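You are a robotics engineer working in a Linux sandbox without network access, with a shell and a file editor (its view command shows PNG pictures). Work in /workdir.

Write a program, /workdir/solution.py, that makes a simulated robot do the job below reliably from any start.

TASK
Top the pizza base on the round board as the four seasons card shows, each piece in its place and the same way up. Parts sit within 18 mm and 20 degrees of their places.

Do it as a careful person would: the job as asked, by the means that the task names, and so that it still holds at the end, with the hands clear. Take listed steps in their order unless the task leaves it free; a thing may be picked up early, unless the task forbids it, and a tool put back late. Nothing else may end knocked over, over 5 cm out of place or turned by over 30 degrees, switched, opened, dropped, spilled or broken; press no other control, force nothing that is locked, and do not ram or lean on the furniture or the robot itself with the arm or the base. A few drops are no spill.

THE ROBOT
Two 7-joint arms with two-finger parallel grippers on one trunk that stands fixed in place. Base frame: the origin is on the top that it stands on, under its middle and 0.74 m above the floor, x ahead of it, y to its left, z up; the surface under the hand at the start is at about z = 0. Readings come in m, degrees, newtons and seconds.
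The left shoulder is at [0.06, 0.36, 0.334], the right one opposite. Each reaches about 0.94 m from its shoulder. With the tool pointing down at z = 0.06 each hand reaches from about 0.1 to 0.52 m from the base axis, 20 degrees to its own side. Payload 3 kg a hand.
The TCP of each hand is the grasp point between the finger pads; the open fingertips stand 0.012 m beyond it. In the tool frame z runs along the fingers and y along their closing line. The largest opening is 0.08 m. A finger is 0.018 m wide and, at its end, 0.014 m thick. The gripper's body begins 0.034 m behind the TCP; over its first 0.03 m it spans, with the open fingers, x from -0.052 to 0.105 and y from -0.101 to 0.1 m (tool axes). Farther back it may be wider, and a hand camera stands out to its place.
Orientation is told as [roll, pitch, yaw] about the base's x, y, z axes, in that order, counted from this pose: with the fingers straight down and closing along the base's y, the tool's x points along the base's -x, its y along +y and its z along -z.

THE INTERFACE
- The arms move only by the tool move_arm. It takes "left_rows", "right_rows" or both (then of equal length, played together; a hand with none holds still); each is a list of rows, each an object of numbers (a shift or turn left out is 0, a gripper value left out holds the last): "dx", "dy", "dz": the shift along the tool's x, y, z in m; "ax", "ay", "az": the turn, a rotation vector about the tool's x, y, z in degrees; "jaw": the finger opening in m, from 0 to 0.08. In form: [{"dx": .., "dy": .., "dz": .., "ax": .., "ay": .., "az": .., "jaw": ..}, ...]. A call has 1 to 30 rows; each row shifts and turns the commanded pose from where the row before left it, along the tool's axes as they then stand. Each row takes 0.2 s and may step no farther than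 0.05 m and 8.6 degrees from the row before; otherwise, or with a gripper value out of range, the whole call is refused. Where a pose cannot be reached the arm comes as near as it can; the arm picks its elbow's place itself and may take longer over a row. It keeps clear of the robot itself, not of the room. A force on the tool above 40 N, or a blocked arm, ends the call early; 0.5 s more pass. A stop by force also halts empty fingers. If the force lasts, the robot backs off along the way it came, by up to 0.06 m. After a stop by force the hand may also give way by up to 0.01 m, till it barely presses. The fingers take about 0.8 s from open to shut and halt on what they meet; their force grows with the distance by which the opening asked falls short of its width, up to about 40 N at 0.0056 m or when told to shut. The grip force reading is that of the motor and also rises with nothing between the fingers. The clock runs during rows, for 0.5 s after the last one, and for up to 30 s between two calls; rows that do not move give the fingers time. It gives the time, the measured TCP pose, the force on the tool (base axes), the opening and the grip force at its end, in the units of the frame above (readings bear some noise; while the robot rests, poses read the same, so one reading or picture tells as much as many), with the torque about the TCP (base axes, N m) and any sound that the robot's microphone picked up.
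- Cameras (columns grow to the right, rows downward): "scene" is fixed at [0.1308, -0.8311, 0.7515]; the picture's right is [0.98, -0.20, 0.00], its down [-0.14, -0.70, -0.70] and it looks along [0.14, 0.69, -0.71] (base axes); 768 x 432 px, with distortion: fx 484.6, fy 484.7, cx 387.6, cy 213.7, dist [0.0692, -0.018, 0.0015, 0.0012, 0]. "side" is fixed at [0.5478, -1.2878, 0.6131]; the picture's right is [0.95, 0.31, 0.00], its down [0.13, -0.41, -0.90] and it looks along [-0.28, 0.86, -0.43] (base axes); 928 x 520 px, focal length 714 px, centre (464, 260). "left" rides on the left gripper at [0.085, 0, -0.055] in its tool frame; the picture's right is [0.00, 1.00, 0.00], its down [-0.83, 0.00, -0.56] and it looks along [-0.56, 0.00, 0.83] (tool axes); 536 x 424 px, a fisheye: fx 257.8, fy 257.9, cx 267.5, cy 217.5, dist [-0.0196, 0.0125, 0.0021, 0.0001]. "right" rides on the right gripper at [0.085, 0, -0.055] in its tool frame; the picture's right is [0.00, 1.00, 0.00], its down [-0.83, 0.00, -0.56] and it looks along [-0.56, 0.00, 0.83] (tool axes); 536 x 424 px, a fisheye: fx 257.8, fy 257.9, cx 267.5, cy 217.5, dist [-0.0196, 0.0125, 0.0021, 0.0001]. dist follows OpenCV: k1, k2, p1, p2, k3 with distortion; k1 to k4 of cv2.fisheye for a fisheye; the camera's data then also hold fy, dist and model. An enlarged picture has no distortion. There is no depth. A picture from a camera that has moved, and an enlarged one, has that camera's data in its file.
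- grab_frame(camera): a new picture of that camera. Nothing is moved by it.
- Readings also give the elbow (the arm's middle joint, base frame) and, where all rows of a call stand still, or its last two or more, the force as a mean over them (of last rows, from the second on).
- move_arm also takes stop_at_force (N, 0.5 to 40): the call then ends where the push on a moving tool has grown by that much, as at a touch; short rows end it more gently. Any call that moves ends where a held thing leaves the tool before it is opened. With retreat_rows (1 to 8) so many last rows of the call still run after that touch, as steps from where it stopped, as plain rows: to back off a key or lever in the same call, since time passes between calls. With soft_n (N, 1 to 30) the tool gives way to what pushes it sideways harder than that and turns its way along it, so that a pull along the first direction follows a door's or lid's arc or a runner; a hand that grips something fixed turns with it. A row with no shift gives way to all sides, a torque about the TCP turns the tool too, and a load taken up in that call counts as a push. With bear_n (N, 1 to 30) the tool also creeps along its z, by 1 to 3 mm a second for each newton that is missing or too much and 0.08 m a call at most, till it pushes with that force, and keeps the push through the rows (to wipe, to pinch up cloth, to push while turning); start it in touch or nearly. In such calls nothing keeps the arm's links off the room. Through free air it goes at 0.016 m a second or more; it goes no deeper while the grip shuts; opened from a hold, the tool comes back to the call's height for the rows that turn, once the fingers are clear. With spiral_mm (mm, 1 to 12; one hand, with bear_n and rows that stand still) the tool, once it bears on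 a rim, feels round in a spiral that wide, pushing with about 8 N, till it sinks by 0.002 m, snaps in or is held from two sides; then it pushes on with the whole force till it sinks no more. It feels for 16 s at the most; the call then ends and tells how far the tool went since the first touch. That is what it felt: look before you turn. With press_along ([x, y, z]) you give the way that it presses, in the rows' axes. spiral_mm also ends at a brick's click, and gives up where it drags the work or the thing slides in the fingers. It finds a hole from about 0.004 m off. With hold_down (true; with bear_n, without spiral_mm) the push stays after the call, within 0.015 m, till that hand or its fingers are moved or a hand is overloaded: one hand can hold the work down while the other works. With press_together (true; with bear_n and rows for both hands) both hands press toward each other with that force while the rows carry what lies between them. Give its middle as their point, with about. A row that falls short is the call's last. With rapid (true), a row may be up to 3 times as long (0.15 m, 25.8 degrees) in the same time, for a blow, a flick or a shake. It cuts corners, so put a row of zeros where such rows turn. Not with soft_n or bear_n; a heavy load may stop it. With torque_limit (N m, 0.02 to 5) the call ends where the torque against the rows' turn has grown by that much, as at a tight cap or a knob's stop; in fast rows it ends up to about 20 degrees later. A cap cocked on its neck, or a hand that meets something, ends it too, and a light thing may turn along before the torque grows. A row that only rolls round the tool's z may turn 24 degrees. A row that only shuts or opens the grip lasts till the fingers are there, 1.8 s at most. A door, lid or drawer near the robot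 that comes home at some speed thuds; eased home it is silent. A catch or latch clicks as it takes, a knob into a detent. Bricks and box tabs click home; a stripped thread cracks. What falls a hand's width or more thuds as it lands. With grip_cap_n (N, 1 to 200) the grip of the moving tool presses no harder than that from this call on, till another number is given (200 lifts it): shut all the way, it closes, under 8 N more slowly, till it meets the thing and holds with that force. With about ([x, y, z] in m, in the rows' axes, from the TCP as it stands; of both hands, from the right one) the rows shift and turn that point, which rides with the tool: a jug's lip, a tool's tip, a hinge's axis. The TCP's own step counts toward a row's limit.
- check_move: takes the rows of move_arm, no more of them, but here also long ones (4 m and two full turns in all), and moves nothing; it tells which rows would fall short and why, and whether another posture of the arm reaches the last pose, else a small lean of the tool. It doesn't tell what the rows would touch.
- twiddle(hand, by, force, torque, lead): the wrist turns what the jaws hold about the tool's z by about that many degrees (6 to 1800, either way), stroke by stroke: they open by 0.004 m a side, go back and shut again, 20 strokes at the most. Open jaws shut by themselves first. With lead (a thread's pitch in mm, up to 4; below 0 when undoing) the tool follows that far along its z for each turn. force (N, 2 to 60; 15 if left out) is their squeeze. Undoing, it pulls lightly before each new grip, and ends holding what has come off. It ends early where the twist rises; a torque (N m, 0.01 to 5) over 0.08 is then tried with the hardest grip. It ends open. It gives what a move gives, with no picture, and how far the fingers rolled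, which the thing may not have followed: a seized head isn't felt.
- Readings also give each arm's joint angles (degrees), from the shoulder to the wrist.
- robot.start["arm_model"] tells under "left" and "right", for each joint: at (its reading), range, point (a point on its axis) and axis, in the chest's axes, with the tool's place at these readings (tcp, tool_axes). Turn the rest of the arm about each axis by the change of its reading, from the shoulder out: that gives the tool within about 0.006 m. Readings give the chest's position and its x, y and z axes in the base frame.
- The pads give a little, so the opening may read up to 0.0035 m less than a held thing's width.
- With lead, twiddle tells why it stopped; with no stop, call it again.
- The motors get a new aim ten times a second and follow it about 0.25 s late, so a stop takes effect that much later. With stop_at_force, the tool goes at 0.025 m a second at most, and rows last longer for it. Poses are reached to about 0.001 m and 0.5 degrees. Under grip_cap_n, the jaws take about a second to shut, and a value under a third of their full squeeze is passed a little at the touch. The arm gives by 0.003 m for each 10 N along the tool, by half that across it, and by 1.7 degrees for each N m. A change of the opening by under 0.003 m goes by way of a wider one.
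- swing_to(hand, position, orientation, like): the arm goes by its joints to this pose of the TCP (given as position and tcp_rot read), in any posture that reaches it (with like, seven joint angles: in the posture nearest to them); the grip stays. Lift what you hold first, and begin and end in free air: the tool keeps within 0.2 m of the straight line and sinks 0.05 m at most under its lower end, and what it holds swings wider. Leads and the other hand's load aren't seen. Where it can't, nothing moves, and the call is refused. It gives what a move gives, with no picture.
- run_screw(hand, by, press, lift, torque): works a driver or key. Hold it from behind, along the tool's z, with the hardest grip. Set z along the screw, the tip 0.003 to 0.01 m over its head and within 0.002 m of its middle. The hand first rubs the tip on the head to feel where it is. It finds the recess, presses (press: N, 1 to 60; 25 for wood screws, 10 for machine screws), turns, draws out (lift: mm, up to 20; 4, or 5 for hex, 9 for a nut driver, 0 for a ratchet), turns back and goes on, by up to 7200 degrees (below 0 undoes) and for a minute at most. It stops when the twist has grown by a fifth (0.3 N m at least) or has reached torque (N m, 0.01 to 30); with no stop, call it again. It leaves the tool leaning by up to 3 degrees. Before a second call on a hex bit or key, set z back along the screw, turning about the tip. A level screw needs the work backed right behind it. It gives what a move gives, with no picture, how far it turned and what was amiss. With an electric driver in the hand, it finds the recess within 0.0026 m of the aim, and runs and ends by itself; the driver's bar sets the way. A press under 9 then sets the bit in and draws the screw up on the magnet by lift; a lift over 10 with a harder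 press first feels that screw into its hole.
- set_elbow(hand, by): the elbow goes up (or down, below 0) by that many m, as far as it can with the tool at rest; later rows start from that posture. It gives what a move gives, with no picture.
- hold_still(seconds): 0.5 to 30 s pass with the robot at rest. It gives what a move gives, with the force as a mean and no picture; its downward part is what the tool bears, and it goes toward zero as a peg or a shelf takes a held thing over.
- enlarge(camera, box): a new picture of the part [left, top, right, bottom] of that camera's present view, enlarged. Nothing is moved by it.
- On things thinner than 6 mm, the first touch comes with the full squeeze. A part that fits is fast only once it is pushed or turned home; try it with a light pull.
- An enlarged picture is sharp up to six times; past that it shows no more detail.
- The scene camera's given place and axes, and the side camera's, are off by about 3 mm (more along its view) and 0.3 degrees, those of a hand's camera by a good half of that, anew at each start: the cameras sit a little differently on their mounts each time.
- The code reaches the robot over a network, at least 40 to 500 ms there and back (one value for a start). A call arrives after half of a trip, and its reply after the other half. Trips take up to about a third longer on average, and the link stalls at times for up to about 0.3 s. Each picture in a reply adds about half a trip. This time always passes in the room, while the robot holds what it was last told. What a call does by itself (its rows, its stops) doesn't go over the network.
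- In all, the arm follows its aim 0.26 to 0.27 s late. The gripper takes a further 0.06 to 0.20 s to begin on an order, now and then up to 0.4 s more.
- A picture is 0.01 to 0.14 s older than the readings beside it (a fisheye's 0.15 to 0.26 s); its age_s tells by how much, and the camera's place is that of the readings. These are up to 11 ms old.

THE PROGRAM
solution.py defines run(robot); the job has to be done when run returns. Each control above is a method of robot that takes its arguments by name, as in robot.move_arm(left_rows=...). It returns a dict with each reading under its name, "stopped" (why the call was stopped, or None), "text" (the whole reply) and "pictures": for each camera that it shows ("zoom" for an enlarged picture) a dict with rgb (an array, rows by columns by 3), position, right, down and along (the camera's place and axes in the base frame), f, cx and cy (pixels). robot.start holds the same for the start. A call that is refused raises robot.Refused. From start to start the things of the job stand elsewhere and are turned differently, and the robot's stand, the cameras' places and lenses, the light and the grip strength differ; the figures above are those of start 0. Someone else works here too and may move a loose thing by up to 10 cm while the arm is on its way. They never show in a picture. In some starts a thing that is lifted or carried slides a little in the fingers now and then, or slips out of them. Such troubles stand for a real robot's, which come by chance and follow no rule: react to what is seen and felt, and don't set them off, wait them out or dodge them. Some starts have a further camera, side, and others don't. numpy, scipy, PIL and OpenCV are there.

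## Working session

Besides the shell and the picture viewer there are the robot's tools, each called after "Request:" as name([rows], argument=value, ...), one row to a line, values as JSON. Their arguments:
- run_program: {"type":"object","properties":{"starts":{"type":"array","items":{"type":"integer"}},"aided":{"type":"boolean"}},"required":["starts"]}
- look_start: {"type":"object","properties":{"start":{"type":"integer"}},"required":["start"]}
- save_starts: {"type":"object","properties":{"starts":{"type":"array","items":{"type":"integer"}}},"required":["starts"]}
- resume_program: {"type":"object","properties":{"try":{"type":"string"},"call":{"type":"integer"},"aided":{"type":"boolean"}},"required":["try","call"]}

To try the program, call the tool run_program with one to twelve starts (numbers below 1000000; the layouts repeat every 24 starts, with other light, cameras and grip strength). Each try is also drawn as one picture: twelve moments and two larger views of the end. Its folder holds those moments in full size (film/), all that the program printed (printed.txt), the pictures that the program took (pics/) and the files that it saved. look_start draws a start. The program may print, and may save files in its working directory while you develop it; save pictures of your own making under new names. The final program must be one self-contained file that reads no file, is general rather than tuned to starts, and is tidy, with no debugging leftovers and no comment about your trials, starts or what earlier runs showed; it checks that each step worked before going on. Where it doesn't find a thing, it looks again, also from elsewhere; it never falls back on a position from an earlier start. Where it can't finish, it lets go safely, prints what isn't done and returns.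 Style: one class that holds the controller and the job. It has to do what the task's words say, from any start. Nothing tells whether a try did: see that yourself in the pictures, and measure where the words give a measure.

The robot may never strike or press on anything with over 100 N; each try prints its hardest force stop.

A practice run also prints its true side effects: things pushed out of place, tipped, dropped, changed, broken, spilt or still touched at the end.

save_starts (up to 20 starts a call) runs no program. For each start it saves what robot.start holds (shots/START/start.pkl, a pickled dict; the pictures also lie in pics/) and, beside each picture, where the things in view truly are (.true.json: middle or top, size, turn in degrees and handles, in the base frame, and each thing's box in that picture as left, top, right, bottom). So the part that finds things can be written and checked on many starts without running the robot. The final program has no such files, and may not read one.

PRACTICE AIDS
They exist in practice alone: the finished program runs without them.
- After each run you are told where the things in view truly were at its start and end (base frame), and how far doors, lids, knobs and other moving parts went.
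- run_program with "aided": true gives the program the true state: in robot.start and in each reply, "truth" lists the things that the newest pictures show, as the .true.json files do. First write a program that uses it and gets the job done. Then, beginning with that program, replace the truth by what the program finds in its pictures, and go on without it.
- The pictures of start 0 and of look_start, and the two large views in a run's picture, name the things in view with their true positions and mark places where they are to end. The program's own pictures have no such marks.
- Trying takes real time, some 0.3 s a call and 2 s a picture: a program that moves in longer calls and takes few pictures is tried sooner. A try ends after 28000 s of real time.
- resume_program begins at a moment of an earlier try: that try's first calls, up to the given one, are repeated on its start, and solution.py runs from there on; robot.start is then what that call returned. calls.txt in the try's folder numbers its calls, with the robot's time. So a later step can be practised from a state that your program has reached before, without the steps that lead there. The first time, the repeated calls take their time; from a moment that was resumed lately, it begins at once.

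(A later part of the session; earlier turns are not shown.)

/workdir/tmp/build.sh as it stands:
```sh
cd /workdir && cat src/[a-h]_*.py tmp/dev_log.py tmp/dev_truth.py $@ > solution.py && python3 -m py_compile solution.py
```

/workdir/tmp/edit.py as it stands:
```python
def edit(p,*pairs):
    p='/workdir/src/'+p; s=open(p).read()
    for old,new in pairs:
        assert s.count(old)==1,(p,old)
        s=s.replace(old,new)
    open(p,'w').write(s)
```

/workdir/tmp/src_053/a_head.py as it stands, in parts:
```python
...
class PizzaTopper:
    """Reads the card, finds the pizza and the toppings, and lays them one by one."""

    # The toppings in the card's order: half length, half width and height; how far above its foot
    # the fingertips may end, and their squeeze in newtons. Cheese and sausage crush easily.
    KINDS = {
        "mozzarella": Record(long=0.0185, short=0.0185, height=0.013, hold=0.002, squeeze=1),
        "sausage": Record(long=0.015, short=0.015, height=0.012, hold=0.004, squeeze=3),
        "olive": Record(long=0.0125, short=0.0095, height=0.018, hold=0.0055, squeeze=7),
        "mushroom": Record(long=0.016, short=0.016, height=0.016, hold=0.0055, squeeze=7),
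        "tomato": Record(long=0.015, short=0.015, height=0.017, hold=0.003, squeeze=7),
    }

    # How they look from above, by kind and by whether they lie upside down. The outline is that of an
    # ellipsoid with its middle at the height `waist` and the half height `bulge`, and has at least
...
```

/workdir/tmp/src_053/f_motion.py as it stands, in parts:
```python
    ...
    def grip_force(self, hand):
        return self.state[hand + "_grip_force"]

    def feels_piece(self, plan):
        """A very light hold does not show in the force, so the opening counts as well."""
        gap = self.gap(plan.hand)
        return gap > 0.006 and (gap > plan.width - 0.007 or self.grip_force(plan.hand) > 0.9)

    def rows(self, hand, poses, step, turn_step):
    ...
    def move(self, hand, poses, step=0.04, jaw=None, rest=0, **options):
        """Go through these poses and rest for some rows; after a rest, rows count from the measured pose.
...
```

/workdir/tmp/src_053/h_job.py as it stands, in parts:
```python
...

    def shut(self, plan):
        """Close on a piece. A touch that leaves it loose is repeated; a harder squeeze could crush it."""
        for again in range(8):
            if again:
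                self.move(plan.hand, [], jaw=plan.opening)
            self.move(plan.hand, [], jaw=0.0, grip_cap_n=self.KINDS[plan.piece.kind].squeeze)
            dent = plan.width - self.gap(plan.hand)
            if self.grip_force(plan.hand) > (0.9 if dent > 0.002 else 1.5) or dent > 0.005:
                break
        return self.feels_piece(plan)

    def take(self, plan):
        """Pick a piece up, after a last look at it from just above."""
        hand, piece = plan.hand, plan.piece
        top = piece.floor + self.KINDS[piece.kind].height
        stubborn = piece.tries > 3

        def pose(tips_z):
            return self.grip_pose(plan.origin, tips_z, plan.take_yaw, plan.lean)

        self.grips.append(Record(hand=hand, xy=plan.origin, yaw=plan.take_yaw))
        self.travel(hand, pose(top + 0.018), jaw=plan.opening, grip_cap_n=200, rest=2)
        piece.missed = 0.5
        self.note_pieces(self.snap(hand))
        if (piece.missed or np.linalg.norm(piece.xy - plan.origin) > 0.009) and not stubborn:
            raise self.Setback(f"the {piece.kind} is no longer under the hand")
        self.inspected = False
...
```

```bash
cd /workdir && cat runs/062_*/closures.txt | grep -v NONE | cut -d'^' -f2 | grep -c '!'; cp -r src tmp/src_054 && cd tmp && python3 - <<'EOF'
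from edit import edit
edit('a_head.py',
('''the fingertips may end, and their squeeze in newtons. Cheese and sausage crush easily.''',
 '''the fingertips may end, and their squeeze in newtons. The soft cheese is not squeezed, only nipped.'''),
('hold=0.002, squeeze=1)','hold=0.002, squeeze=None)'))
edit('f_motion.py',
('''    def feels_piece(self, plan):
        """A very light hold does not show in the force, so the opening counts as well."""
        gap = self.gap(plan.hand)
        return gap > 0.006 and (gap > plan.width - 0.007 or self.grip_force(plan.hand) > 0.9)
''','''    def watch_grip(self, hand, count):
        """Some readings of the opening and the grip force; a light hold is lost in the noise of a single one."""
        readings = []
        for _ in range(count):
            self.move(hand, [])
            readings.append((self.gap(hand), self.grip_force(hand)))
        return np.transpose(readings)

    def feels_piece(self, plan):
        gap, force = self.gap(plan.hand), self.grip_force(plan.hand)
        if self.KINDS[plan.piece.kind].squeeze:
            return gap > 0.006 and (gap > plan.width - 0.007 or force > 0.9)
        return force > 0.45 or self.watch_grip(plan.hand, 6)[1].mean() > 0.16
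'''))
edit('h_job.py',
('''    def shut(self, plan):
        """Close on a piece. A touch that leaves it loose is repeated; a harder squeeze could crush it."""
        for again in range(8):
            if again:
                self.move(plan.hand, [], jaw=plan.opening)
            self.move(plan.hand, [], jaw=0.0, grip_cap_n=self.KINDS[plan.piece.kind].squeeze)
            dent = plan.width - self.gap(plan.hand)
            if self.grip_force(plan.hand) > (0.9 if dent > 0.002 else 1.5) or dent > 0.005:
                break
        return self.feels_piece(plan)
''','''    def shut(self, plan):
        """Close on a piece; True if it is held."""
        squeeze = self.KINDS[plan.piece.kind].squeeze
        if not squeeze:
            return self.nip(plan)
        self.move(plan.hand, [], jaw=0.0, grip_cap_n=squeeze)
        if self.grip_force(plan.hand) < squeeze / 2:
            self.move(plan.hand, [], rest=4)
        return self.feels_piece(plan)

    def nip(self, plan):
        """Close to a given opening, a little narrower each time, till the pads just bear on the piece.
        Fingers that shut by force would sink into soft cheese. Each go begins from well open, because
        the fingers make a small change by way of a larger one."""
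        for step in range(2, 5 + min(plan.piece.tries // 2 * 2, 6)):
            opening = plan.width - 0.0006 * step
            self.move(plan.hand, [], jaw=plan.width + 0.007)
            self.move(plan.hand, [], jaw=opening)
            for _ in range(10):
                gaps, forces = self.watch_grip(plan.hand, 4)
                if np.abs(gaps - opening).max() < 0.0009:
                    break
            if forces.mean() > 0.45:
                return True
        return forces.mean() > 0.25
'''))
EOF
cd .. && sh tmp/build.sh && grep -n "tries" src/*.py | cut -c1-150
```

```text
1
src/e_pieces.py:119:                      missed=0, tries=0, **vars(fit))
src/h_job.py:81:            vars(piece).update(vars(found), flipped=(piece.flipped + found.flipped) / 2, tries=piece.tries)
src/h_job.py:127:                    self.places = [Record(tries=0, laid=0, **vars(mark)) for mark in marks]
src/h_job.py:185:        for step in range(2, 5 + min(plan.piece.tries // 2 * 2, 6)):
src/h_job.py:201:        stubborn = piece.tries > 3
src/h_job.py:254:                       perch=0.0, flipped=0.0, missed=0, tries=0)
src/h_job.py:366:                    piece and (piece.missed >= 1, piece.tries // 2, way > 0.025, not self.on_pizza(piece)),
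src/h_job.py:369:        pairs = [(piece, place) for place in self.open_places() if place.tries < self.TRIES_PER_PLACE
src/h_job.py:384:        piece.tries += 1
src/h_job.py:387:        if place.tries > 2 or self.blocked(place, piece):
src/h_job.py:389:        if place.tries > 1:
src/h_job.py:431:                place.tries += 1
src/h_job.py:435:                    place.tries += self.TRIES_PER_PLACE // 3
```

```bash
cd /workdir/tmp && python3 - <<'EOF'
from edit import edit
edit('h_job.py',
('''        for step in range(2, 5 + min(plan.piece.tries // 2 * 2, 6)):
''','''        for step in range(2, np.clip(3 + 2 * plan.piece.tries, 5, 11)):
'''),
('''                return True
        return forces.mean() > 0.25
''','''                return True
        return False
'''))
EOF
cd .. && sh tmp/build.sh && cat tmp/probe_drop.py && cat tmp/score.py | head -40
```

```text
class Probe(Dev):
    """Development only: lets a third of the pieces fall somewhere on their way."""
    drop_at = None; drops = 0
    def take(self, plan):
        super().take(plan)
        if not hasattr(self, 'rng'):
            self.rng = np.random.default_rng(int(abs(self.robot.start['pictures']['scene']['position'][0]) * 1e6))
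        self.drop_at = None
        if plan.piece.tries == 1 and not self.on_pizza(plan.piece) and plan.piece.flipped < 0.4 and self.rng.random() < 0.36:
            self.drop_at = int(self.rng.integers(4, 20))
    def move(self, hand, poses, **kw):
        if self.carries(hand) and self.drop_at is not None and sys._getframe(1).f_code.co_name == 'go':
            rows, ends = self.rows(hand, poses, kw['step'], 8)
            if len(rows) > self.drop_at:
                k = self.drop_at; self.drop_at = None
                rows = rows[:k + 1]; rows[max(k - 2, 0)]['jaw'] = self.held.width + 0.006
                self.robot.f.write('   DROP %s\n' % self.held.piece.kind)
                self.state = self.robot.move_arm(**{hand + '_rows': rows})
                self.state = self.robot.move_arm(**{hand + '_rows': [{'jaw': 0.0}]})
                self.aim[hand] = self.measured_pose(hand)
                return False
            self.drop_at -= len(rows)
        return super().move(hand, poses, **kw)

def run(robot):
    Probe(Logged(robot)).run()
# scores aided runs from the truth beside the last pictures; lists setbacks and detector errors
from det0 import *
P={'mozzarella':[(a*32,b*32) for a in(1,-1) for b in(1,-1)]}
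for k,(a,b) in dict(olive=(1,1),sausage=(1,-1),mushroom=(-1,1),tomato=(-1,-1)).items(): P[k]=[(a*x,b*y) for x,y in((86,26),(63.5,63.5),(26,86))]
import re
for d in sorted(d for pat in sys.argv[1:] for d in glob.glob('/workdir/runs/'+pat)):
    fs=sorted(glob.glob(d+'/p[0-9]*.pkl')); log=open(d+'/log.txt').read()
    L=[load(f) for f in fs[-6:]]; T=max((things(p) for p in L[::-1]),key=len); line=''
    if T:
        c,a=L[-1]['pizza']; worst=0; ang=0
        for k,pl in P.items():
            for q in pl:
                goal=c+PT.turn(a)@np.array(q)/1000; t=min((t for t in T if t['kind']==k),key=lambda t:np.linalg.norm(t['centre'][:2]-goal),default=None)
                if t is None: worst=999; continue
                worst=max(worst,np.linalg.norm(t['centre'][:2]-goal)*1000)
                if k=='olive': ang=max(ang,abs(PT.wrap(t['yaw']-90-a)))
        line='n=%d worst %.1f mm, olive %.0f deg, tilt %.0f, pizza %s %.1f'%(len(T),worst,ang,max(t['tilt'] for t in T),(c*1000).round(),a)
    print(os.path.basename(d),line,'| pics',len(fs),'plans',log.count('PLAN'),"touches",log.count("STOP"),'sounds',log.count('SOUND'),re.findall('RECOVER (.*)',log))
```

Request:
run_program(starts=[300,307,308,310,311,312])

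```text
start 300: the program ran to its end; ended at 577 s after 305 calls; force stops 0; side effects: none; picture: runs/063_start300/film.png
truly, at the start (base frame, m): mozzarella slice middle [0.249, -0.457, 0.015], turned -89.0 degrees; sausage slice middle [0.315, -0.456, 0.014], turned -52.0 degrees; sausage slice middle [0.381, -0.455, 0.014], turned -15.0 degrees; sausage slice middle [0.447, -0.453, 0.014], turned 22.0 degrees; mozzarella slice middle [0.226, 0.095, 0.015], turned -32.0 degrees; black olive middle [0.292, 0.093, 0.017], turned 5.0 degrees; black olive middle [0.358, 0.091, 0.017], turned 42.0 degrees; black olive middle [0.424, 0.088, 0.017], turned 79.0 degrees; mozzarella slice middle [0.221, 0.031, 0.015], turned 28.0 degrees; mushroom cap middle [0.287, 0.029, 0.016], turned 65.0 degrees; mushroom cap middle [0.353, 0.027, 0.016], turned 102.0 degrees; mushroom cap middle [0.419, 0.025, 0.016], turned 139.0 degrees; mozzarella slice middle [0.25, -0.393, 0.015], turned 91.0 degrees; tomato half middle [0.316, -0.392, 0.016], turned 128.0 degrees; tomato half middle [0.382, -0.391, 0.016], turned 165.0 degrees; tomato half middle [0.448, -0.389, 0.016], turned -158.0 degrees
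truly, at the end (base frame, m): mozzarella slice middle [0.393, -0.211, 0.027], turned -109.0 degrees; sausage slice middle [0.448, -0.205, 0.026], turned -28.0 degrees; sausage slice middle [0.385, -0.267, 0.026], turned 69.0 degrees; sausage slice middle [0.426, -0.243, 0.026], turned -13.0 degrees; mozzarella slice middle [0.39, -0.15, 0.027], turned -11.0 degrees; black olive middle [0.447, -0.156, 0.029], turned 92.0 degrees; black olive middle [0.386, -0.094, 0.029], turned -89.0 degrees; black olive middle [0.423, -0.117, 0.029], turned 93.0 degrees; mozzarella slice middle [0.326, -0.15, 0.027], turned 29.0 degrees; mushroom cap middle [0.292, -0.115, 0.028], turned 26.0 degrees; mushroom cap middle [0.331, -0.093, 0.028], turned 3.0 degrees; mushroom cap middle [0.272, -0.157, 0.028], turned 156.0 degrees; mozzarella slice middle [0.329, -0.215, 0.027], turned 61.0 degrees; tomato half middle [0.295, -0.244, 0.028], turned 161.0 degrees; tomato half middle [0.329, -0.266, 0.028], turned -110.0 degrees; tomato half middle [0.272, -0.205, 0.028], turned -161.0 degrees
All 16 pieces lie in their places.

start 307: the program ran to its end; ended at 563 s after 298 calls; force stops 0; side effects: none; picture: runs/063_start307/film.png
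truly, at the start (base frame, m): mozzarella slice middle [0.243, -0.456, 0.015], turned -94.0 degrees; sausage slice middle [0.309, -0.461, 0.014], turned -57.0 degrees; sausage slice middle [0.375, -0.465, 0.014], turned -20.0 degrees; sausage slice middle [0.441, -0.469, 0.014], turned 17.0 degrees; mozzarella slice middle [0.25, 0.12, 0.015], turned -31.0 degrees; black olive middle [0.316, 0.119, 0.017], turned 6.0 degrees; black olive middle [0.382, 0.117, 0.017], turned 43.0 degrees; black olive middle [0.448, 0.116, 0.017], turned 80.0 degrees; mozzarella slice middle [0.246, 0.056, 0.015], turned 29.0 degrees; mushroom cap middle [0.312, 0.055, 0.016], turned 66.0 degrees; mushroom cap middle [0.378, 0.054, 0.016], turned 103.0 degrees; mushroom cap middle [0.444, 0.052, 0.016], turned 140.0 degrees; mozzarella slice middle [0.25, -0.393, 0.015], turned 86.0 degrees; tomato half middle [0.316, -0.397, 0.016], turned 123.0 degrees; tomato half middle [0.382, -0.401, 0.016], turned 160.0 degrees; tomato half middle [0.448, -0.405, 0.016], turned -163.0 degrees
truly, at the end (base frame, m): mozzarella slice middle [0.39, -0.218, 0.027], turned -138.0 degrees; sausage slice middle [0.381, -0.274, 0.026], turned 28.0 degrees; sausage slice middle [0.423, -0.246, 0.026], turned -60.0 degrees; sausage slice middle [0.439, -0.212, 0.026], turned 37.0 degrees; mozzarella slice middle [0.387, -0.155, 0.027], turned 4.0 degrees; black olive middle [0.44, -0.158, 0.029], turned -90.0 degrees; black olive middle [0.382, -0.101, 0.029], turned -93.0 degrees; black olive middle [0.42, -0.123, 0.029], turned 88.0 degrees; mozzarella slice middle [0.325, -0.157, 0.027], turned 30.0 degrees; mushroom cap middle [0.294, -0.123, 0.028], turned 30.0 degrees; mushroom cap middle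 [0.332, -0.103, 0.028], turned 3.0 degrees; mushroom cap middle [0.273, -0.161, 0.028], turned 153.0 degrees; mozzarella slice middle [0.326, -0.219, 0.027], turned 50.0 degrees; tomato half middle [0.292, -0.243, 0.028], turned 150.0 degrees; tomato half middle [0.33, -0.269, 0.028], turned -120.0 degrees; tomato half middle [0.274, -0.213, 0.028], turned -171.0 degrees
All 16 pieces lie in their places.

start 308: the program ran to its end; ended at 609 s after 341 calls; force stops 0; side effects: none; picture: runs/063_start308/film.png
truly, at the start (base frame, m): mozzarella slice middle [0.247, -0.476, 0.015], turned -86.0 degrees; sausage slice middle [0.313, -0.471, 0.014], turned -49.0 degrees; sausage slice middle [0.379, -0.467, 0.014], turned -12.0 degrees; sausage slice middle [0.445, -0.463, 0.014], turned 25.0 degrees; mozzarella slice middle [0.235, 0.09, 0.015], turned -29.0 degrees; black olive middle [0.301, 0.092, 0.017], turned 8.0 degrees; black olive middle [0.367, 0.093, 0.017], turned 45.0 degrees; black olive middle [0.433, 0.094, 0.017], turned 82.0 degrees; mozzarella slice middle [0.233, 0.026, 0.015], turned 31.0 degrees; mushroom cap middle [0.299, 0.028, 0.016], turned 68.0 degrees; mushroom cap middle [0.365, 0.029, 0.016], turned 105.0 degrees; mushroom cap middle [0.431, 0.03, 0.016], turned 142.0 degrees; mozzarella slice middle [0.246, -0.412, 0.015], turned 94.0 degrees; tomato half middle [0.312, -0.407, 0.016], turned 131.0 degrees; tomato half middle [0.377, -0.403, 0.016], turned 168.0 degrees; tomato half middle [0.443, -0.399, 0.016], turned -155.0 degrees
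truly, at the end (base frame, m): mozzarella slice middle [0.393, -0.214, 0.027], turned -118.0 degrees; sausage slice middle [0.446, -0.207, 0.026], turned -25.0 degrees; sausage slice middle [0.384, -0.268, 0.026], turned 96.0 degrees; sausage slice middle [0.425, -0.245, 0.026], turned -11.0 degrees; mozzarella slice middle [0.392, -0.151, 0.027], turned -26.0 degrees; black olive middle [0.449, -0.157, 0.029], turned 87.0 degrees; black olive middle [0.385, -0.094, 0.029], turned -91.0 degrees; black olive middle [0.425, -0.119, 0.029], turned 90.0 degrees; mozzarella slice middle [0.327, -0.152, 0.027], turned 31.0 degrees; mushroom cap middle [0.296, -0.12, 0.028], turned 34.0 degrees; mushroom cap middle [0.333, -0.094, 0.028], turned 5.0 degrees; mushroom cap middle [0.27, -0.155, 0.028], turned 155.0 degrees; mozzarella slice middle [0.326, -0.215, 0.027], turned 64.0 degrees; tomato half middle [0.297, -0.244, 0.028], turned 173.0 degrees; tomato half middle [0.333, -0.268, 0.028], turned 177.0 degrees; tomato half middle [0.273, -0.206, 0.028], turned -158.0 degrees
Setback: the sausage is no longer under the hand.
All 16 pieces lie in their places.

start 310: the program ran to its end; ended at 565 s after 300 calls; force stops 0; side effects: none; picture: runs/063_start310/film.png
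truly, at the start (base frame, m): mozzarella slice middle [0.263, -0.473, 0.015], turned -85.0 degrees; sausage slice middle [0.328, -0.468, 0.014], turned -48.0 degrees; sausage slice middle [0.394, -0.463, 0.014], turned -11.0 degrees; sausage slice middle [0.46, -0.457, 0.014], turned 26.0 degrees; mozzarella slice middle [0.261, 0.116, 0.015], turned -32.0 degrees; black olive middle [0.327, 0.114, 0.017], turned 5.0 degrees; black olive middle [0.393, 0.111, 0.017], turned 42.0 degrees; black olive middle [0.459, 0.109, 0.017], turned 79.0 degrees; mozzarella slice middle [0.256, 0.052, 0.015], turned 28.0 degrees; mushroom cap middle [0.321, 0.05, 0.016], turned 65.0 degrees; mushroom cap middle [0.387, 0.048, 0.016], turned 102.0 degrees; mushroom cap middle [0.453, 0.045, 0.016], turned 139.0 degrees; mozzarella slice middle [0.26, -0.409, 0.015], turned 95.0 degrees; tomato half middle [0.326, -0.404, 0.016], turned 132.0 degrees; tomato half middle [0.392, -0.398, 0.016], turned 169.0 degrees; tomato half middle [0.458, -0.393, 0.016], turned -154.0 degrees
truly, at the end (base frame, m): mozzarella slice middle [0.389, -0.217, 0.027], turned -124.0 degrees; sausage slice middle [0.444, -0.212, 0.026], turned -36.0 degrees; sausage slice middle [0.383, -0.269, 0.026], turned 65.0 degrees; sausage slice middle [0.42, -0.249, 0.026], turned -10.0 degrees; mozzarella slice middle [0.389, -0.152, 0.027], turned 2.0 degrees; black olive middle [0.443, -0.158, 0.029], turned -93.0 degrees; black olive middle [0.383, -0.098, 0.029], turned -92.0 degrees; black olive middle [0.419, -0.121, 0.029], turned 88.0 degrees; mozzarella slice middle [0.324, -0.152, 0.027], turned 30.0 degrees; mushroom cap middle [0.294, -0.121, 0.028], turned 29.0 degrees; mushroom cap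 middle [0.329, -0.101, 0.028], turned -2.0 degrees; mushroom cap middle [0.268, -0.159, 0.028], turned 152.0 degrees; mozzarella slice middle [0.324, -0.218, 0.027], turned 55.0 degrees; tomato half middle [0.292, -0.247, 0.028], turned 163.0 degrees; tomato half middle [0.331, -0.272, 0.028], turned 178.0 degrees; tomato half middle [0.271, -0.211, 0.028], turned -161.0 degrees
All 16 pieces lie in their places.

start 311: the program ran to its end; ended at 545 s after 298 calls; force stops 0; side effects: none; picture: runs/063_start311/film.png
truly, at the start (base frame, m): mozzarella slice middle [0.262, -0.47, 0.015], turned -87.0 degrees; sausage slice middle [0.328, -0.467, 0.014], turned -50.0 degrees; sausage slice middle [0.394, -0.463, 0.014], turned -13.0 degrees; sausage slice middle [0.46, -0.46, 0.014], turned 24.0 degrees; mozzarella slice middle [0.192, 0.087, 0.015], turned -24.0 degrees; black olive middle [0.258, 0.094, 0.017], turned 13.0 degrees; black olive middle [0.324, 0.101, 0.017], turned 50.0 degrees; black olive middle [0.389, 0.107, 0.017], turned 87.0 degrees; mozzarella slice middle [0.196, 0.023, 0.015], turned 36.0 degrees; mushroom cap middle [0.262, 0.03, 0.016], turned 73.0 degrees; mushroom cap middle [0.327, 0.037, 0.016], turned 110.0 degrees; mushroom cap middle [0.393, 0.043, 0.016], turned 147.0 degrees; mozzarella slice middle [0.262, -0.406, 0.015], turned 93.0 degrees; tomato half middle [0.328, -0.403, 0.016], turned 130.0 degrees; tomato half middle [0.393, -0.399, 0.016], turned 167.0 degrees; tomato half middle [0.459, -0.396, 0.016], turned -156.0 degrees
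truly, at the end (base frame, m): mozzarella slice middle [0.389, -0.216, 0.027], turned -131.0 degrees; sausage slice middle [0.443, -0.21, 0.026], turned -34.0 degrees; sausage slice middle [0.382, -0.269, 0.026], turned 63.0 degrees; sausage slice middle [0.42, -0.248, 0.026], turned -12.0 degrees; mozzarella slice middle [0.389, -0.153, 0.027], turned -3.0 degrees; black olive middle [0.444, -0.16, 0.029], turned 84.0 degrees; black olive middle [0.382, -0.097, 0.029], turned 89.0 degrees; black olive middle [0.419, -0.121, 0.029], turned 86.0 degrees; mozzarella slice middle [0.324, -0.153, 0.027], turned 68.0 degrees; mushroom cap middle [0.294, -0.124, 0.028], turned 35.0 degrees; mushroom cap middle [0.33, -0.1, 0.028], turned 9.0 degrees; mushroom cap middle [0.269, -0.157, 0.028], turned 158.0 degrees; mozzarella slice middle [0.326, -0.218, 0.027], turned 53.0 degrees; tomato half middle [0.292, -0.248, 0.028], turned 163.0 degrees; tomato half middle [0.33, -0.269, 0.028], turned 172.0 degrees; tomato half middle [0.272, -0.21, 0.028], turned -163.0 degrees
All 16 pieces lie in their places.

start 312: the program ran to its end; ended at 532 s after 336 calls; force stops 0; side effects: none; picture: runs/063_start312/film.png
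truly, at the start (base frame, m): mozzarella slice middle [0.226, -0.477, 0.015], turned -89.0 degrees; sausage slice middle [0.292, -0.476, 0.014], turned -52.0 degrees; sausage slice middle [0.358, -0.475, 0.014], turned -15.0 degrees; sausage slice middle [0.424, -0.473, 0.014], turned 22.0 degrees; mozzarella slice middle [0.273, 0.114, 0.015], turned -31.0 degrees; black olive middle [0.339, 0.113, 0.017], turned 6.0 degrees; black olive middle [0.405, 0.111, 0.017], turned 43.0 degrees; black olive middle [0.471, 0.109, 0.017], turned 80.0 degrees; mozzarella slice middle [0.268, 0.05, 0.015], turned 29.0 degrees; mushroom cap middle [0.334, 0.049, 0.016], turned 66.0 degrees; mushroom cap middle [0.4, 0.047, 0.016], turned 103.0 degrees; mushroom cap middle [0.466, 0.046, 0.016], turned 140.0 degrees; mozzarella slice middle [0.228, -0.413, 0.015], turned 91.0 degrees; tomato half middle [0.294, -0.412, 0.016], turned 128.0 degrees; tomato half middle [0.36, -0.411, 0.016], turned 165.0 degrees; tomato half middle [0.426, -0.409, 0.016], turned -158.0 degrees
truly, at the end (base frame, m): mozzarella slice middle [0.388, -0.218, 0.027], turned -75.0 degrees; sausage slice middle [0.444, -0.213, 0.026], turned -28.0 degrees; sausage slice middle [0.383, -0.271, 0.026], turned 58.0 degrees; sausage slice middle [0.422, -0.25, 0.026], turned -14.0 degrees; mozzarella slice middle [0.388, -0.154, 0.027], turned -31.0 degrees; black olive middle [0.383, -0.096, 0.029], turned -92.0 degrees; black olive middle [0.42, -0.119, 0.029], turned -92.0 degrees; black olive middle [0.443, -0.16, 0.029], turned 94.0 degrees; mozzarella slice middle [0.325, -0.153, 0.027], turned 29.0 degrees; mushroom cap middle [0.292, -0.12, 0.028], turned 29.0 degrees; mushroom cap middle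 [0.33, -0.099, 0.028], turned -1.0 degrees; mushroom cap middle [0.268, -0.161, 0.028], turned 157.0 degrees; mozzarella slice middle [0.323, -0.218, 0.027], turned 68.0 degrees; tomato half middle [0.296, -0.247, 0.028], turned 165.0 degrees; tomato half middle [0.331, -0.273, 0.028], turned 174.0 degrees; tomato half middle [0.271, -0.212, 0.028], turned -158.0 degrees
Setback: the mozzarella is no longer under the hand.
All 16 pieces lie in their places.
```

```bash
cd /workdir && wc -l src/*.py && cat tmp/build.sh && cat tmp/probe_drop.py
```

```text
   91 src/a_head.py
   73 src/b_geom.py
   71 src/c_pizza.py
   85 src/d_card.py
  139 src/e_pieces.py
  138 src/f_motion.py
  116 src/g_plan.py
  463 src/h_job.py
 1176 total
cd /workdir && cat src/[a-h]_*.py tmp/dev_log.py tmp/dev_truth.py $@ > solution.py && python3 -m py_compile solution.py

class Probe(Dev):
    """Development only: lets a third of the pieces fall somewhere on their way."""
    drop_at = None; drops = 0
    def take(self, plan):
        super().take(plan)
        if not hasattr(self, 'rng'):
            self.rng = np.random.default_rng(int(abs(self.robot.start['pictures']['scene']['position'][0]) * 1e6))
        self.drop_at = None
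        if plan.piece.tries == 1 and not self.on_pizza(plan.piece) and plan.piece.flipped < 0.4 and self.rng.random() < 0.36:
            self.drop_at = int(self.rng.integers(4, 20))
    def move(self, hand, poses, **kw):
        if self.carries(hand) and self.drop_at is not None and sys._getframe(1).f_code.co_name == 'go':
            rows, ends = self.rows(hand, poses, kw['step'], 8)
            if len(rows) > self.drop_at:
                k = self.drop_at; self.drop_at = None
                rows = rows[:k + 1]; rows[max(k - 2, 0)]['jaw'] = self.held.width + 0.006
                self.robot.f.write('   DROP %s\n' % self.held.piece.kind)
                self.state = self.robot.move_arm(**{hand + '_rows': rows})
                self.state = self.robot.move_arm(**{hand + '_rows': [{'jaw': 0.0}]})
                self.aim[hand] = self.measured_pose(hand)
                return False
            self.drop_at -= len(rows)
        return super().move(hand, poses, **kw)

def run(robot):
    Probe(Logged(robot)).run()
```

```bash
cd /workdir && cat src/a_head.py src/f_motion.py
```

```text
"""Top a pizza base as the card behind it shows.

Lengths are in metres and angles in degrees, in the robot's base frame. A hand's pose is
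(x, y, z, yaw, lean), where a positive lean tips the hand's top away from its camera.
"""
from contextlib import suppress
from types import SimpleNamespace as Record

import cv2
import numpy as np
from scipy.optimize import least_squares
from scipy.spatial.transform import Rotation


class PizzaTopper:
    """Reads the card, finds the pizza and the toppings, and lays them one by one."""

    # The toppings in the card's order: half length, half width and height; how far above its foot
    # the fingertips may end, and their squeeze in newtons. The soft cheese is not squeezed, only nipped.
    KINDS = {
        "mozzarella": Record(long=0.0185, short=0.0185, height=0.013, hold=0.002, squeeze=None),
        "sausage": Record(long=0.015, short=0.015, height=0.012, hold=0.004, squeeze=3),
        "olive": Record(long=0.0125, short=0.0095, height=0.018, hold=0.0055, squeeze=7),
        "mushroom": Record(long=0.016, short=0.016, height=0.016, hold=0.0055, squeeze=7),
        "tomato": Record(long=0.015, short=0.015, height=0.017, hold=0.003, squeeze=7),
    }

    # How they look from above, by kind and by whether they lie upside down. The outline is that of an
    # ellipsoid with its middle at the height `waist` and the half height `bulge`, and has at least
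    # the sharpness `edge`. Redness, yellowness and lightness, less the dough's, are `tones` +- `spread`.
    LOOKS = {
        ("mozzarella", False): Record(waist=0.0095, bulge=0.007, edge=1.55,
                                      tones=(-0.11, -0.21, 0.0), spread=(0.14, 0.15, 0.75)),
        ("sausage", False): Record(waist=0.012, bulge=0.0, edge=2.2,
                                   tones=(0.36, -0.13, -0.45), spread=(0.34, 0.17, 0.7)),
        ("olive", False): Record(waist=0.009, bulge=0.009, edge=2.4,
                                 tones=(0.03, -0.3, -1.45), spread=(0.2, 0.2, 0.7)),
        ("mushroom", False): Record(waist=0.009, bulge=0.011, edge=1.9,
                                    tones=(0.06, -0.07, -0.5), spread=(0.18, 0.2, 0.85)),
        ("mushroom", True): Record(waist=0.009, bulge=0.011, edge=1.8,
                                   tones=(0.05, -0.01, -0.35), spread=(0.18, 0.19, 0.8)),
        ("tomato", False): Record(waist=0.005, bulge=0.011, edge=2.2,
                                  tones=(0.83, 0.37, -0.6), spread=(0.3, 0.35, 0.75)),
        ("tomato", True): Record(waist=0.016, bulge=0.0, edge=2.1,
                                 tones=(0.6, 0.28, -0.4), spread=(0.55, 0.6, 0.8)),
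    }

    # The pizza on its board, and the trays.
    SAUCE_RADIUS, RIM_FOOT, RIM_RADIUS, BOARD_RADIUS = 0.114, 0.112, 0.140, 0.150
    STRIP_HALF_WIDTH = 0.004
    TRAY_HALF_SIZE = (0.134, 0.068)
    TRAY_Z, BOARD_Z, SAUCE_Z, STRIP_Z, RIM_Z = 0.008, 0.012, 0.020, 0.0255, 0.0315

    # The hand: fingertips beyond the TCP, a finger's section, and points as ahead, left and up from the TCP.
    TIP, FINGER_WIDTH, FINGER_THICKNESS = 0.012, 0.018, 0.014
    CAMERA = np.array([-0.085, 0.0, 0.055])
    BODY = np.array([(x, y, z) for x, z in ((-0.024, 0.034), (0.024, 0.034), (0.035, 0.1))
                     for y in (-0.102, -0.05, 0.05, 0.102)]
                    + [(x, y, 0.042) for x in (-0.105, -0.07, 0.052) for y in (-0.02, 0.02)] + [(0.06, 0, 0.26)])
    # The arm: the wrist's axis lies this far behind the TCP and this far to the shoulder's side.
    WRIST_BACK, WRIST_ASIDE = 0.207, 0.088
    FOLDED, STRETCHED = 0.222, 0.69       # the comfortable range from shoulder to wrist
    SHOULDERS = {"left": np.array([0.06, 0.36, 0.334]), "right": np.array([0.06, -0.36, 0.334])}
    SIDES, OTHER = {"left": 1, "right": -1}, {"left": "right", "right": "left"}
    # The robot's own uprights, the two arm bases and the stand between them: x, y, radius.
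    UPRIGHTS = np.array([(0.06, 0.36, 0.075), (0.06, -0.36, 0.075), (0.03, 0.0, 0.06)])

    CARRY_Z, CLOSE_LOOK_Z, WIDE_LOOK_Z, PARK_Z, ELBOW_Z = 0.072, 0.11, 0.20, 0.27, 0.58
    HANDOVER = np.array([0.34, -0.04, 0.18])      # where the hands meet to turn a piece over
    # The task allows 18 mm and 20 degrees; a piece that uses more than a share of that is laid again.
    ALLOWED_SHIFT, ALLOWED_TURN, GOOD_SHARE = 0.018, 20, 0.55
    TRIES_PER_PLACE = 15

    class Setback(Exception):
        """A step did not work; the job can go on after a new look."""

    def __init__(self, robot):
        self.robot = robot
        self.state = robot.start
        self.aim = {hand: self.measured_pose(hand) for hand in self.SHOULDERS}
        self.pizza = None       # its middle, and the direction of the strip that points to the card
        self.card = None        # a point on its face, and the face's normal
        self.trays = {}         # by the hand on whose side each lies
        self.places = []
        self.pieces = []
        self.grips = []         # where and how the fingers have been already
        self.dough = {}         # its tones, as each hand's camera shows them
        self.hand = "left"      # the one at work
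        self.held = None        # the plan of the piece in the fingers
        self.inspected = False

    # ------------------------------------------------------------------ moving

    def measured_pose(self, hand):
        roll, pitch, yaw = self.state[hand + "_tcp_rot"]
        return np.array(self.state[hand + "_position"], float), self.tool_axes(yaw, pitch, roll)

    def pose(self, hand):
        """The commanded pose, with the yaw counted within half a turn of the arm's bearing."""
        position, axes = self.aim[hand]
        ahead, bearing = -axes[:, 0], self.bearing(hand, position)
        yaw = bearing + self.wrap(np.degrees(np.arctan2(ahead[1], ahead[0])) - bearing, 360)
        return np.array([*position, yaw, -np.degrees(np.arcsin(ahead[2]))])

    def bearing(self, hand, point):
        dx, dy = point[:2] - self.SHOULDERS[hand][:2]
        return np.degrees(np.arctan2(dy, dx))

    def gap(self, hand):
        return self.state[hand + "_finger_gap"]

    def carries(self, hand):
        return self.held is not None and self.held.hand == hand

    def grip_force(self, hand):
        return self.state[hand + "_grip_force"]

    def watch_grip(self, hand, count):
        """Some readings of the opening and the grip force; a light hold is lost in the noise of a single one."""
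        readings = []
        for _ in range(count):
            self.move(hand, [])
            readings.append((self.gap(hand), self.grip_force(hand)))
        return np.transpose(readings)

    def feels_piece(self, plan):
        gap, force = self.gap(plan.hand), self.grip_force(plan.hand)
        if self.KINDS[plan.piece.kind].squeeze:
            return gap > 0.006 and (gap > plan.width - 0.007 or force > 0.9)
        return force > 0.45 or self.watch_grip(plan.hand, 6)[1].mean() > 0.16

    def rows(self, hand, poses, step, turn_step):
        """Rows that lead straight through these poses, and where each row ends."""
        position, axes = self.aim[hand]
        rows, ends = [], []
        for pose in poses:
            shift = pose[:3] - position
            turn = Rotation.from_matrix(axes.T @ self.tool_axes(*pose[3:])).as_rotvec(degrees=True)
            count = int(np.ceil(max(np.linalg.norm(shift) / step, np.linalg.norm(turn) / turn_step) - 1e-3))
            for _ in range(count):
                rows.append(dict(zip(("dx", "dy", "dz", "ax", "ay", "az"),
                                     (np.r_[axes.T @ shift, turn] / count).tolist())))
                position = position + shift / count
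                axes = axes @ Rotation.from_rotvec(turn / count, degrees=True).as_matrix()
                ends.append((position, axes))
        return (rows, ends) if rows else ([{"dz": 0.0}], [self.aim[hand]])

    def move(self, hand, poses, step=0.04, jaw=None, rest=0, **options):
        """Go through these poses and rest for some rows; after a rest, rows count from the measured pose.
        False if the hand was stopped or fell short."""
        rows, ends = self.rows(hand, poses, step, 8)
        rows, ends = rows + [{"dz": 0.0}] * rest, ends + ends[-1:] * rest
        if jaw is not None:
            rows[0]["jaw"] = float(np.clip(jaw, 0, 0.08))
        for first in range(0, len(rows), 30):
            self.state = self.robot.move_arm(**{hand + "_rows": rows[first:first + 30]}, **options)
            self.aim[hand] = ends[first:first + 30][-1]
            if self.state["stopped"] or np.linalg.norm(self.measured_pose(hand)[0] - self.aim[hand][0]) > 0.012:
                self.aim[hand] = self.measured_pose(hand)
                return False
        if rest:
            self.aim[hand] = self.measured_pose(hand)
        return True

    @staticmethod
    def lifted(pose, rise):
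        return pose + (0, 0, rise, 0, 0)

    def stretch(self, hand, pose):
        """The distance from shoulder to wrist that this pose asks for."""
        up = -self.tool_axes(*pose[3:])[:, 2]
        span = pose[:3] + self.WRIST_BACK * up - self.SHOULDERS[hand]
        return np.hypot(span @ up, np.linalg.norm(np.cross(span, up)) - self.WRIST_ASIDE)

    def eased(self, hand, pose):
        """The pose with as much more lean as the arm needs so near its own base."""
        pose = np.array(pose, float)
        while (self.stretch(hand, pose) < self.FOLDED and pose[4] < 38
               and abs(pose[3] - self.bearing(hand, pose)) < 65):
            pose[4] += 2
        return pose

    def route(self, hand, start, goal):
        """Poses that rise, cross over and sink to the goal. Where the straight way would brush
        the card or the robot's uprights, the hand turns over the middle of the table."""
        level = max(min(start[2], goal[2]), self.CARRY_Z)
        corners = [self.lifted(pose, max(level - pose[2], 0)) for pose in (start, goal)]
        room = [self.body_room(pose) for pose in np.linspace(*corners, 12)]
        if min(room) < min(0.02, room[0], room[-1]) - 0.002:
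            corners[1:1] = [np.r_[np.clip(pose[0], 0.28, 0.42), pose[1:]] for pose in corners]
        poses = [corners[0]]
        for a, b in zip(corners, corners[1:]):
            count = int(max(np.linalg.norm((b - a)[:3]) / 0.12, abs(b - a)[3] / 90)) + 1
            poses += list(np.linspace(a, b, count + 1)[1:])
        if not self.carries(hand):
            poses = [self.eased(hand, pose) for pose in poses[:-1]] + poses[-1:]
        return poses + [goal]

    def go(self, hand, way, **options):
        """Follow the poses that `way` gives, and make sure that a carried piece came along."""
        for _ in range(3):
            arrived = self.move(hand, way(), step=0.025 if self.carries(hand) else 0.04, **options)
            if self.carries(hand) and not self.feels_piece(self.held):
                raise self.Setback(f"the {self.held.piece.kind} slipped from the fingers")
            if arrived:
                return
            # The arm may only have lagged, and a piece that shifts between the pads can be reported as lost.
            if self.state["stopped"] and "left the tool" not in self.state["stopped"]:
                break
        raise self.Setback(f"the {hand} hand did not get there: {self.state['stopped'] or 'out of reach'}")

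    def travel(self, hand, goal, **options):
        self.go(hand, lambda: self.route(hand, self.pose(hand), goal), **options)

    def park(self, hand):
        side = self.SIDES[hand]
        goal = np.array([0.33, self.pizza.xy[1] + 0.39 * side if self.pizza else 0.55 * side, self.PARK_Z, 0, 0])
        if np.linalg.norm(self.aim[hand][0] - goal[:3]) > 0.02:
            self.travel(hand, self.eased(hand, goal), jaw=0.06)
        # The elbow drifts round as the arm works, and would in the end get in the other arm's way.
        if self.state[hand + "_elbow"][2] < self.ELBOW_Z:
            with suppress(self.robot.Refused):
                self.state = self.robot.set_elbow(hand=hand, by=0.2)
                self.aim[hand] = self.measured_pose(hand)

    def work_with(self, hand):
        self.park(self.OTHER[hand])
        self.hand = hand
```

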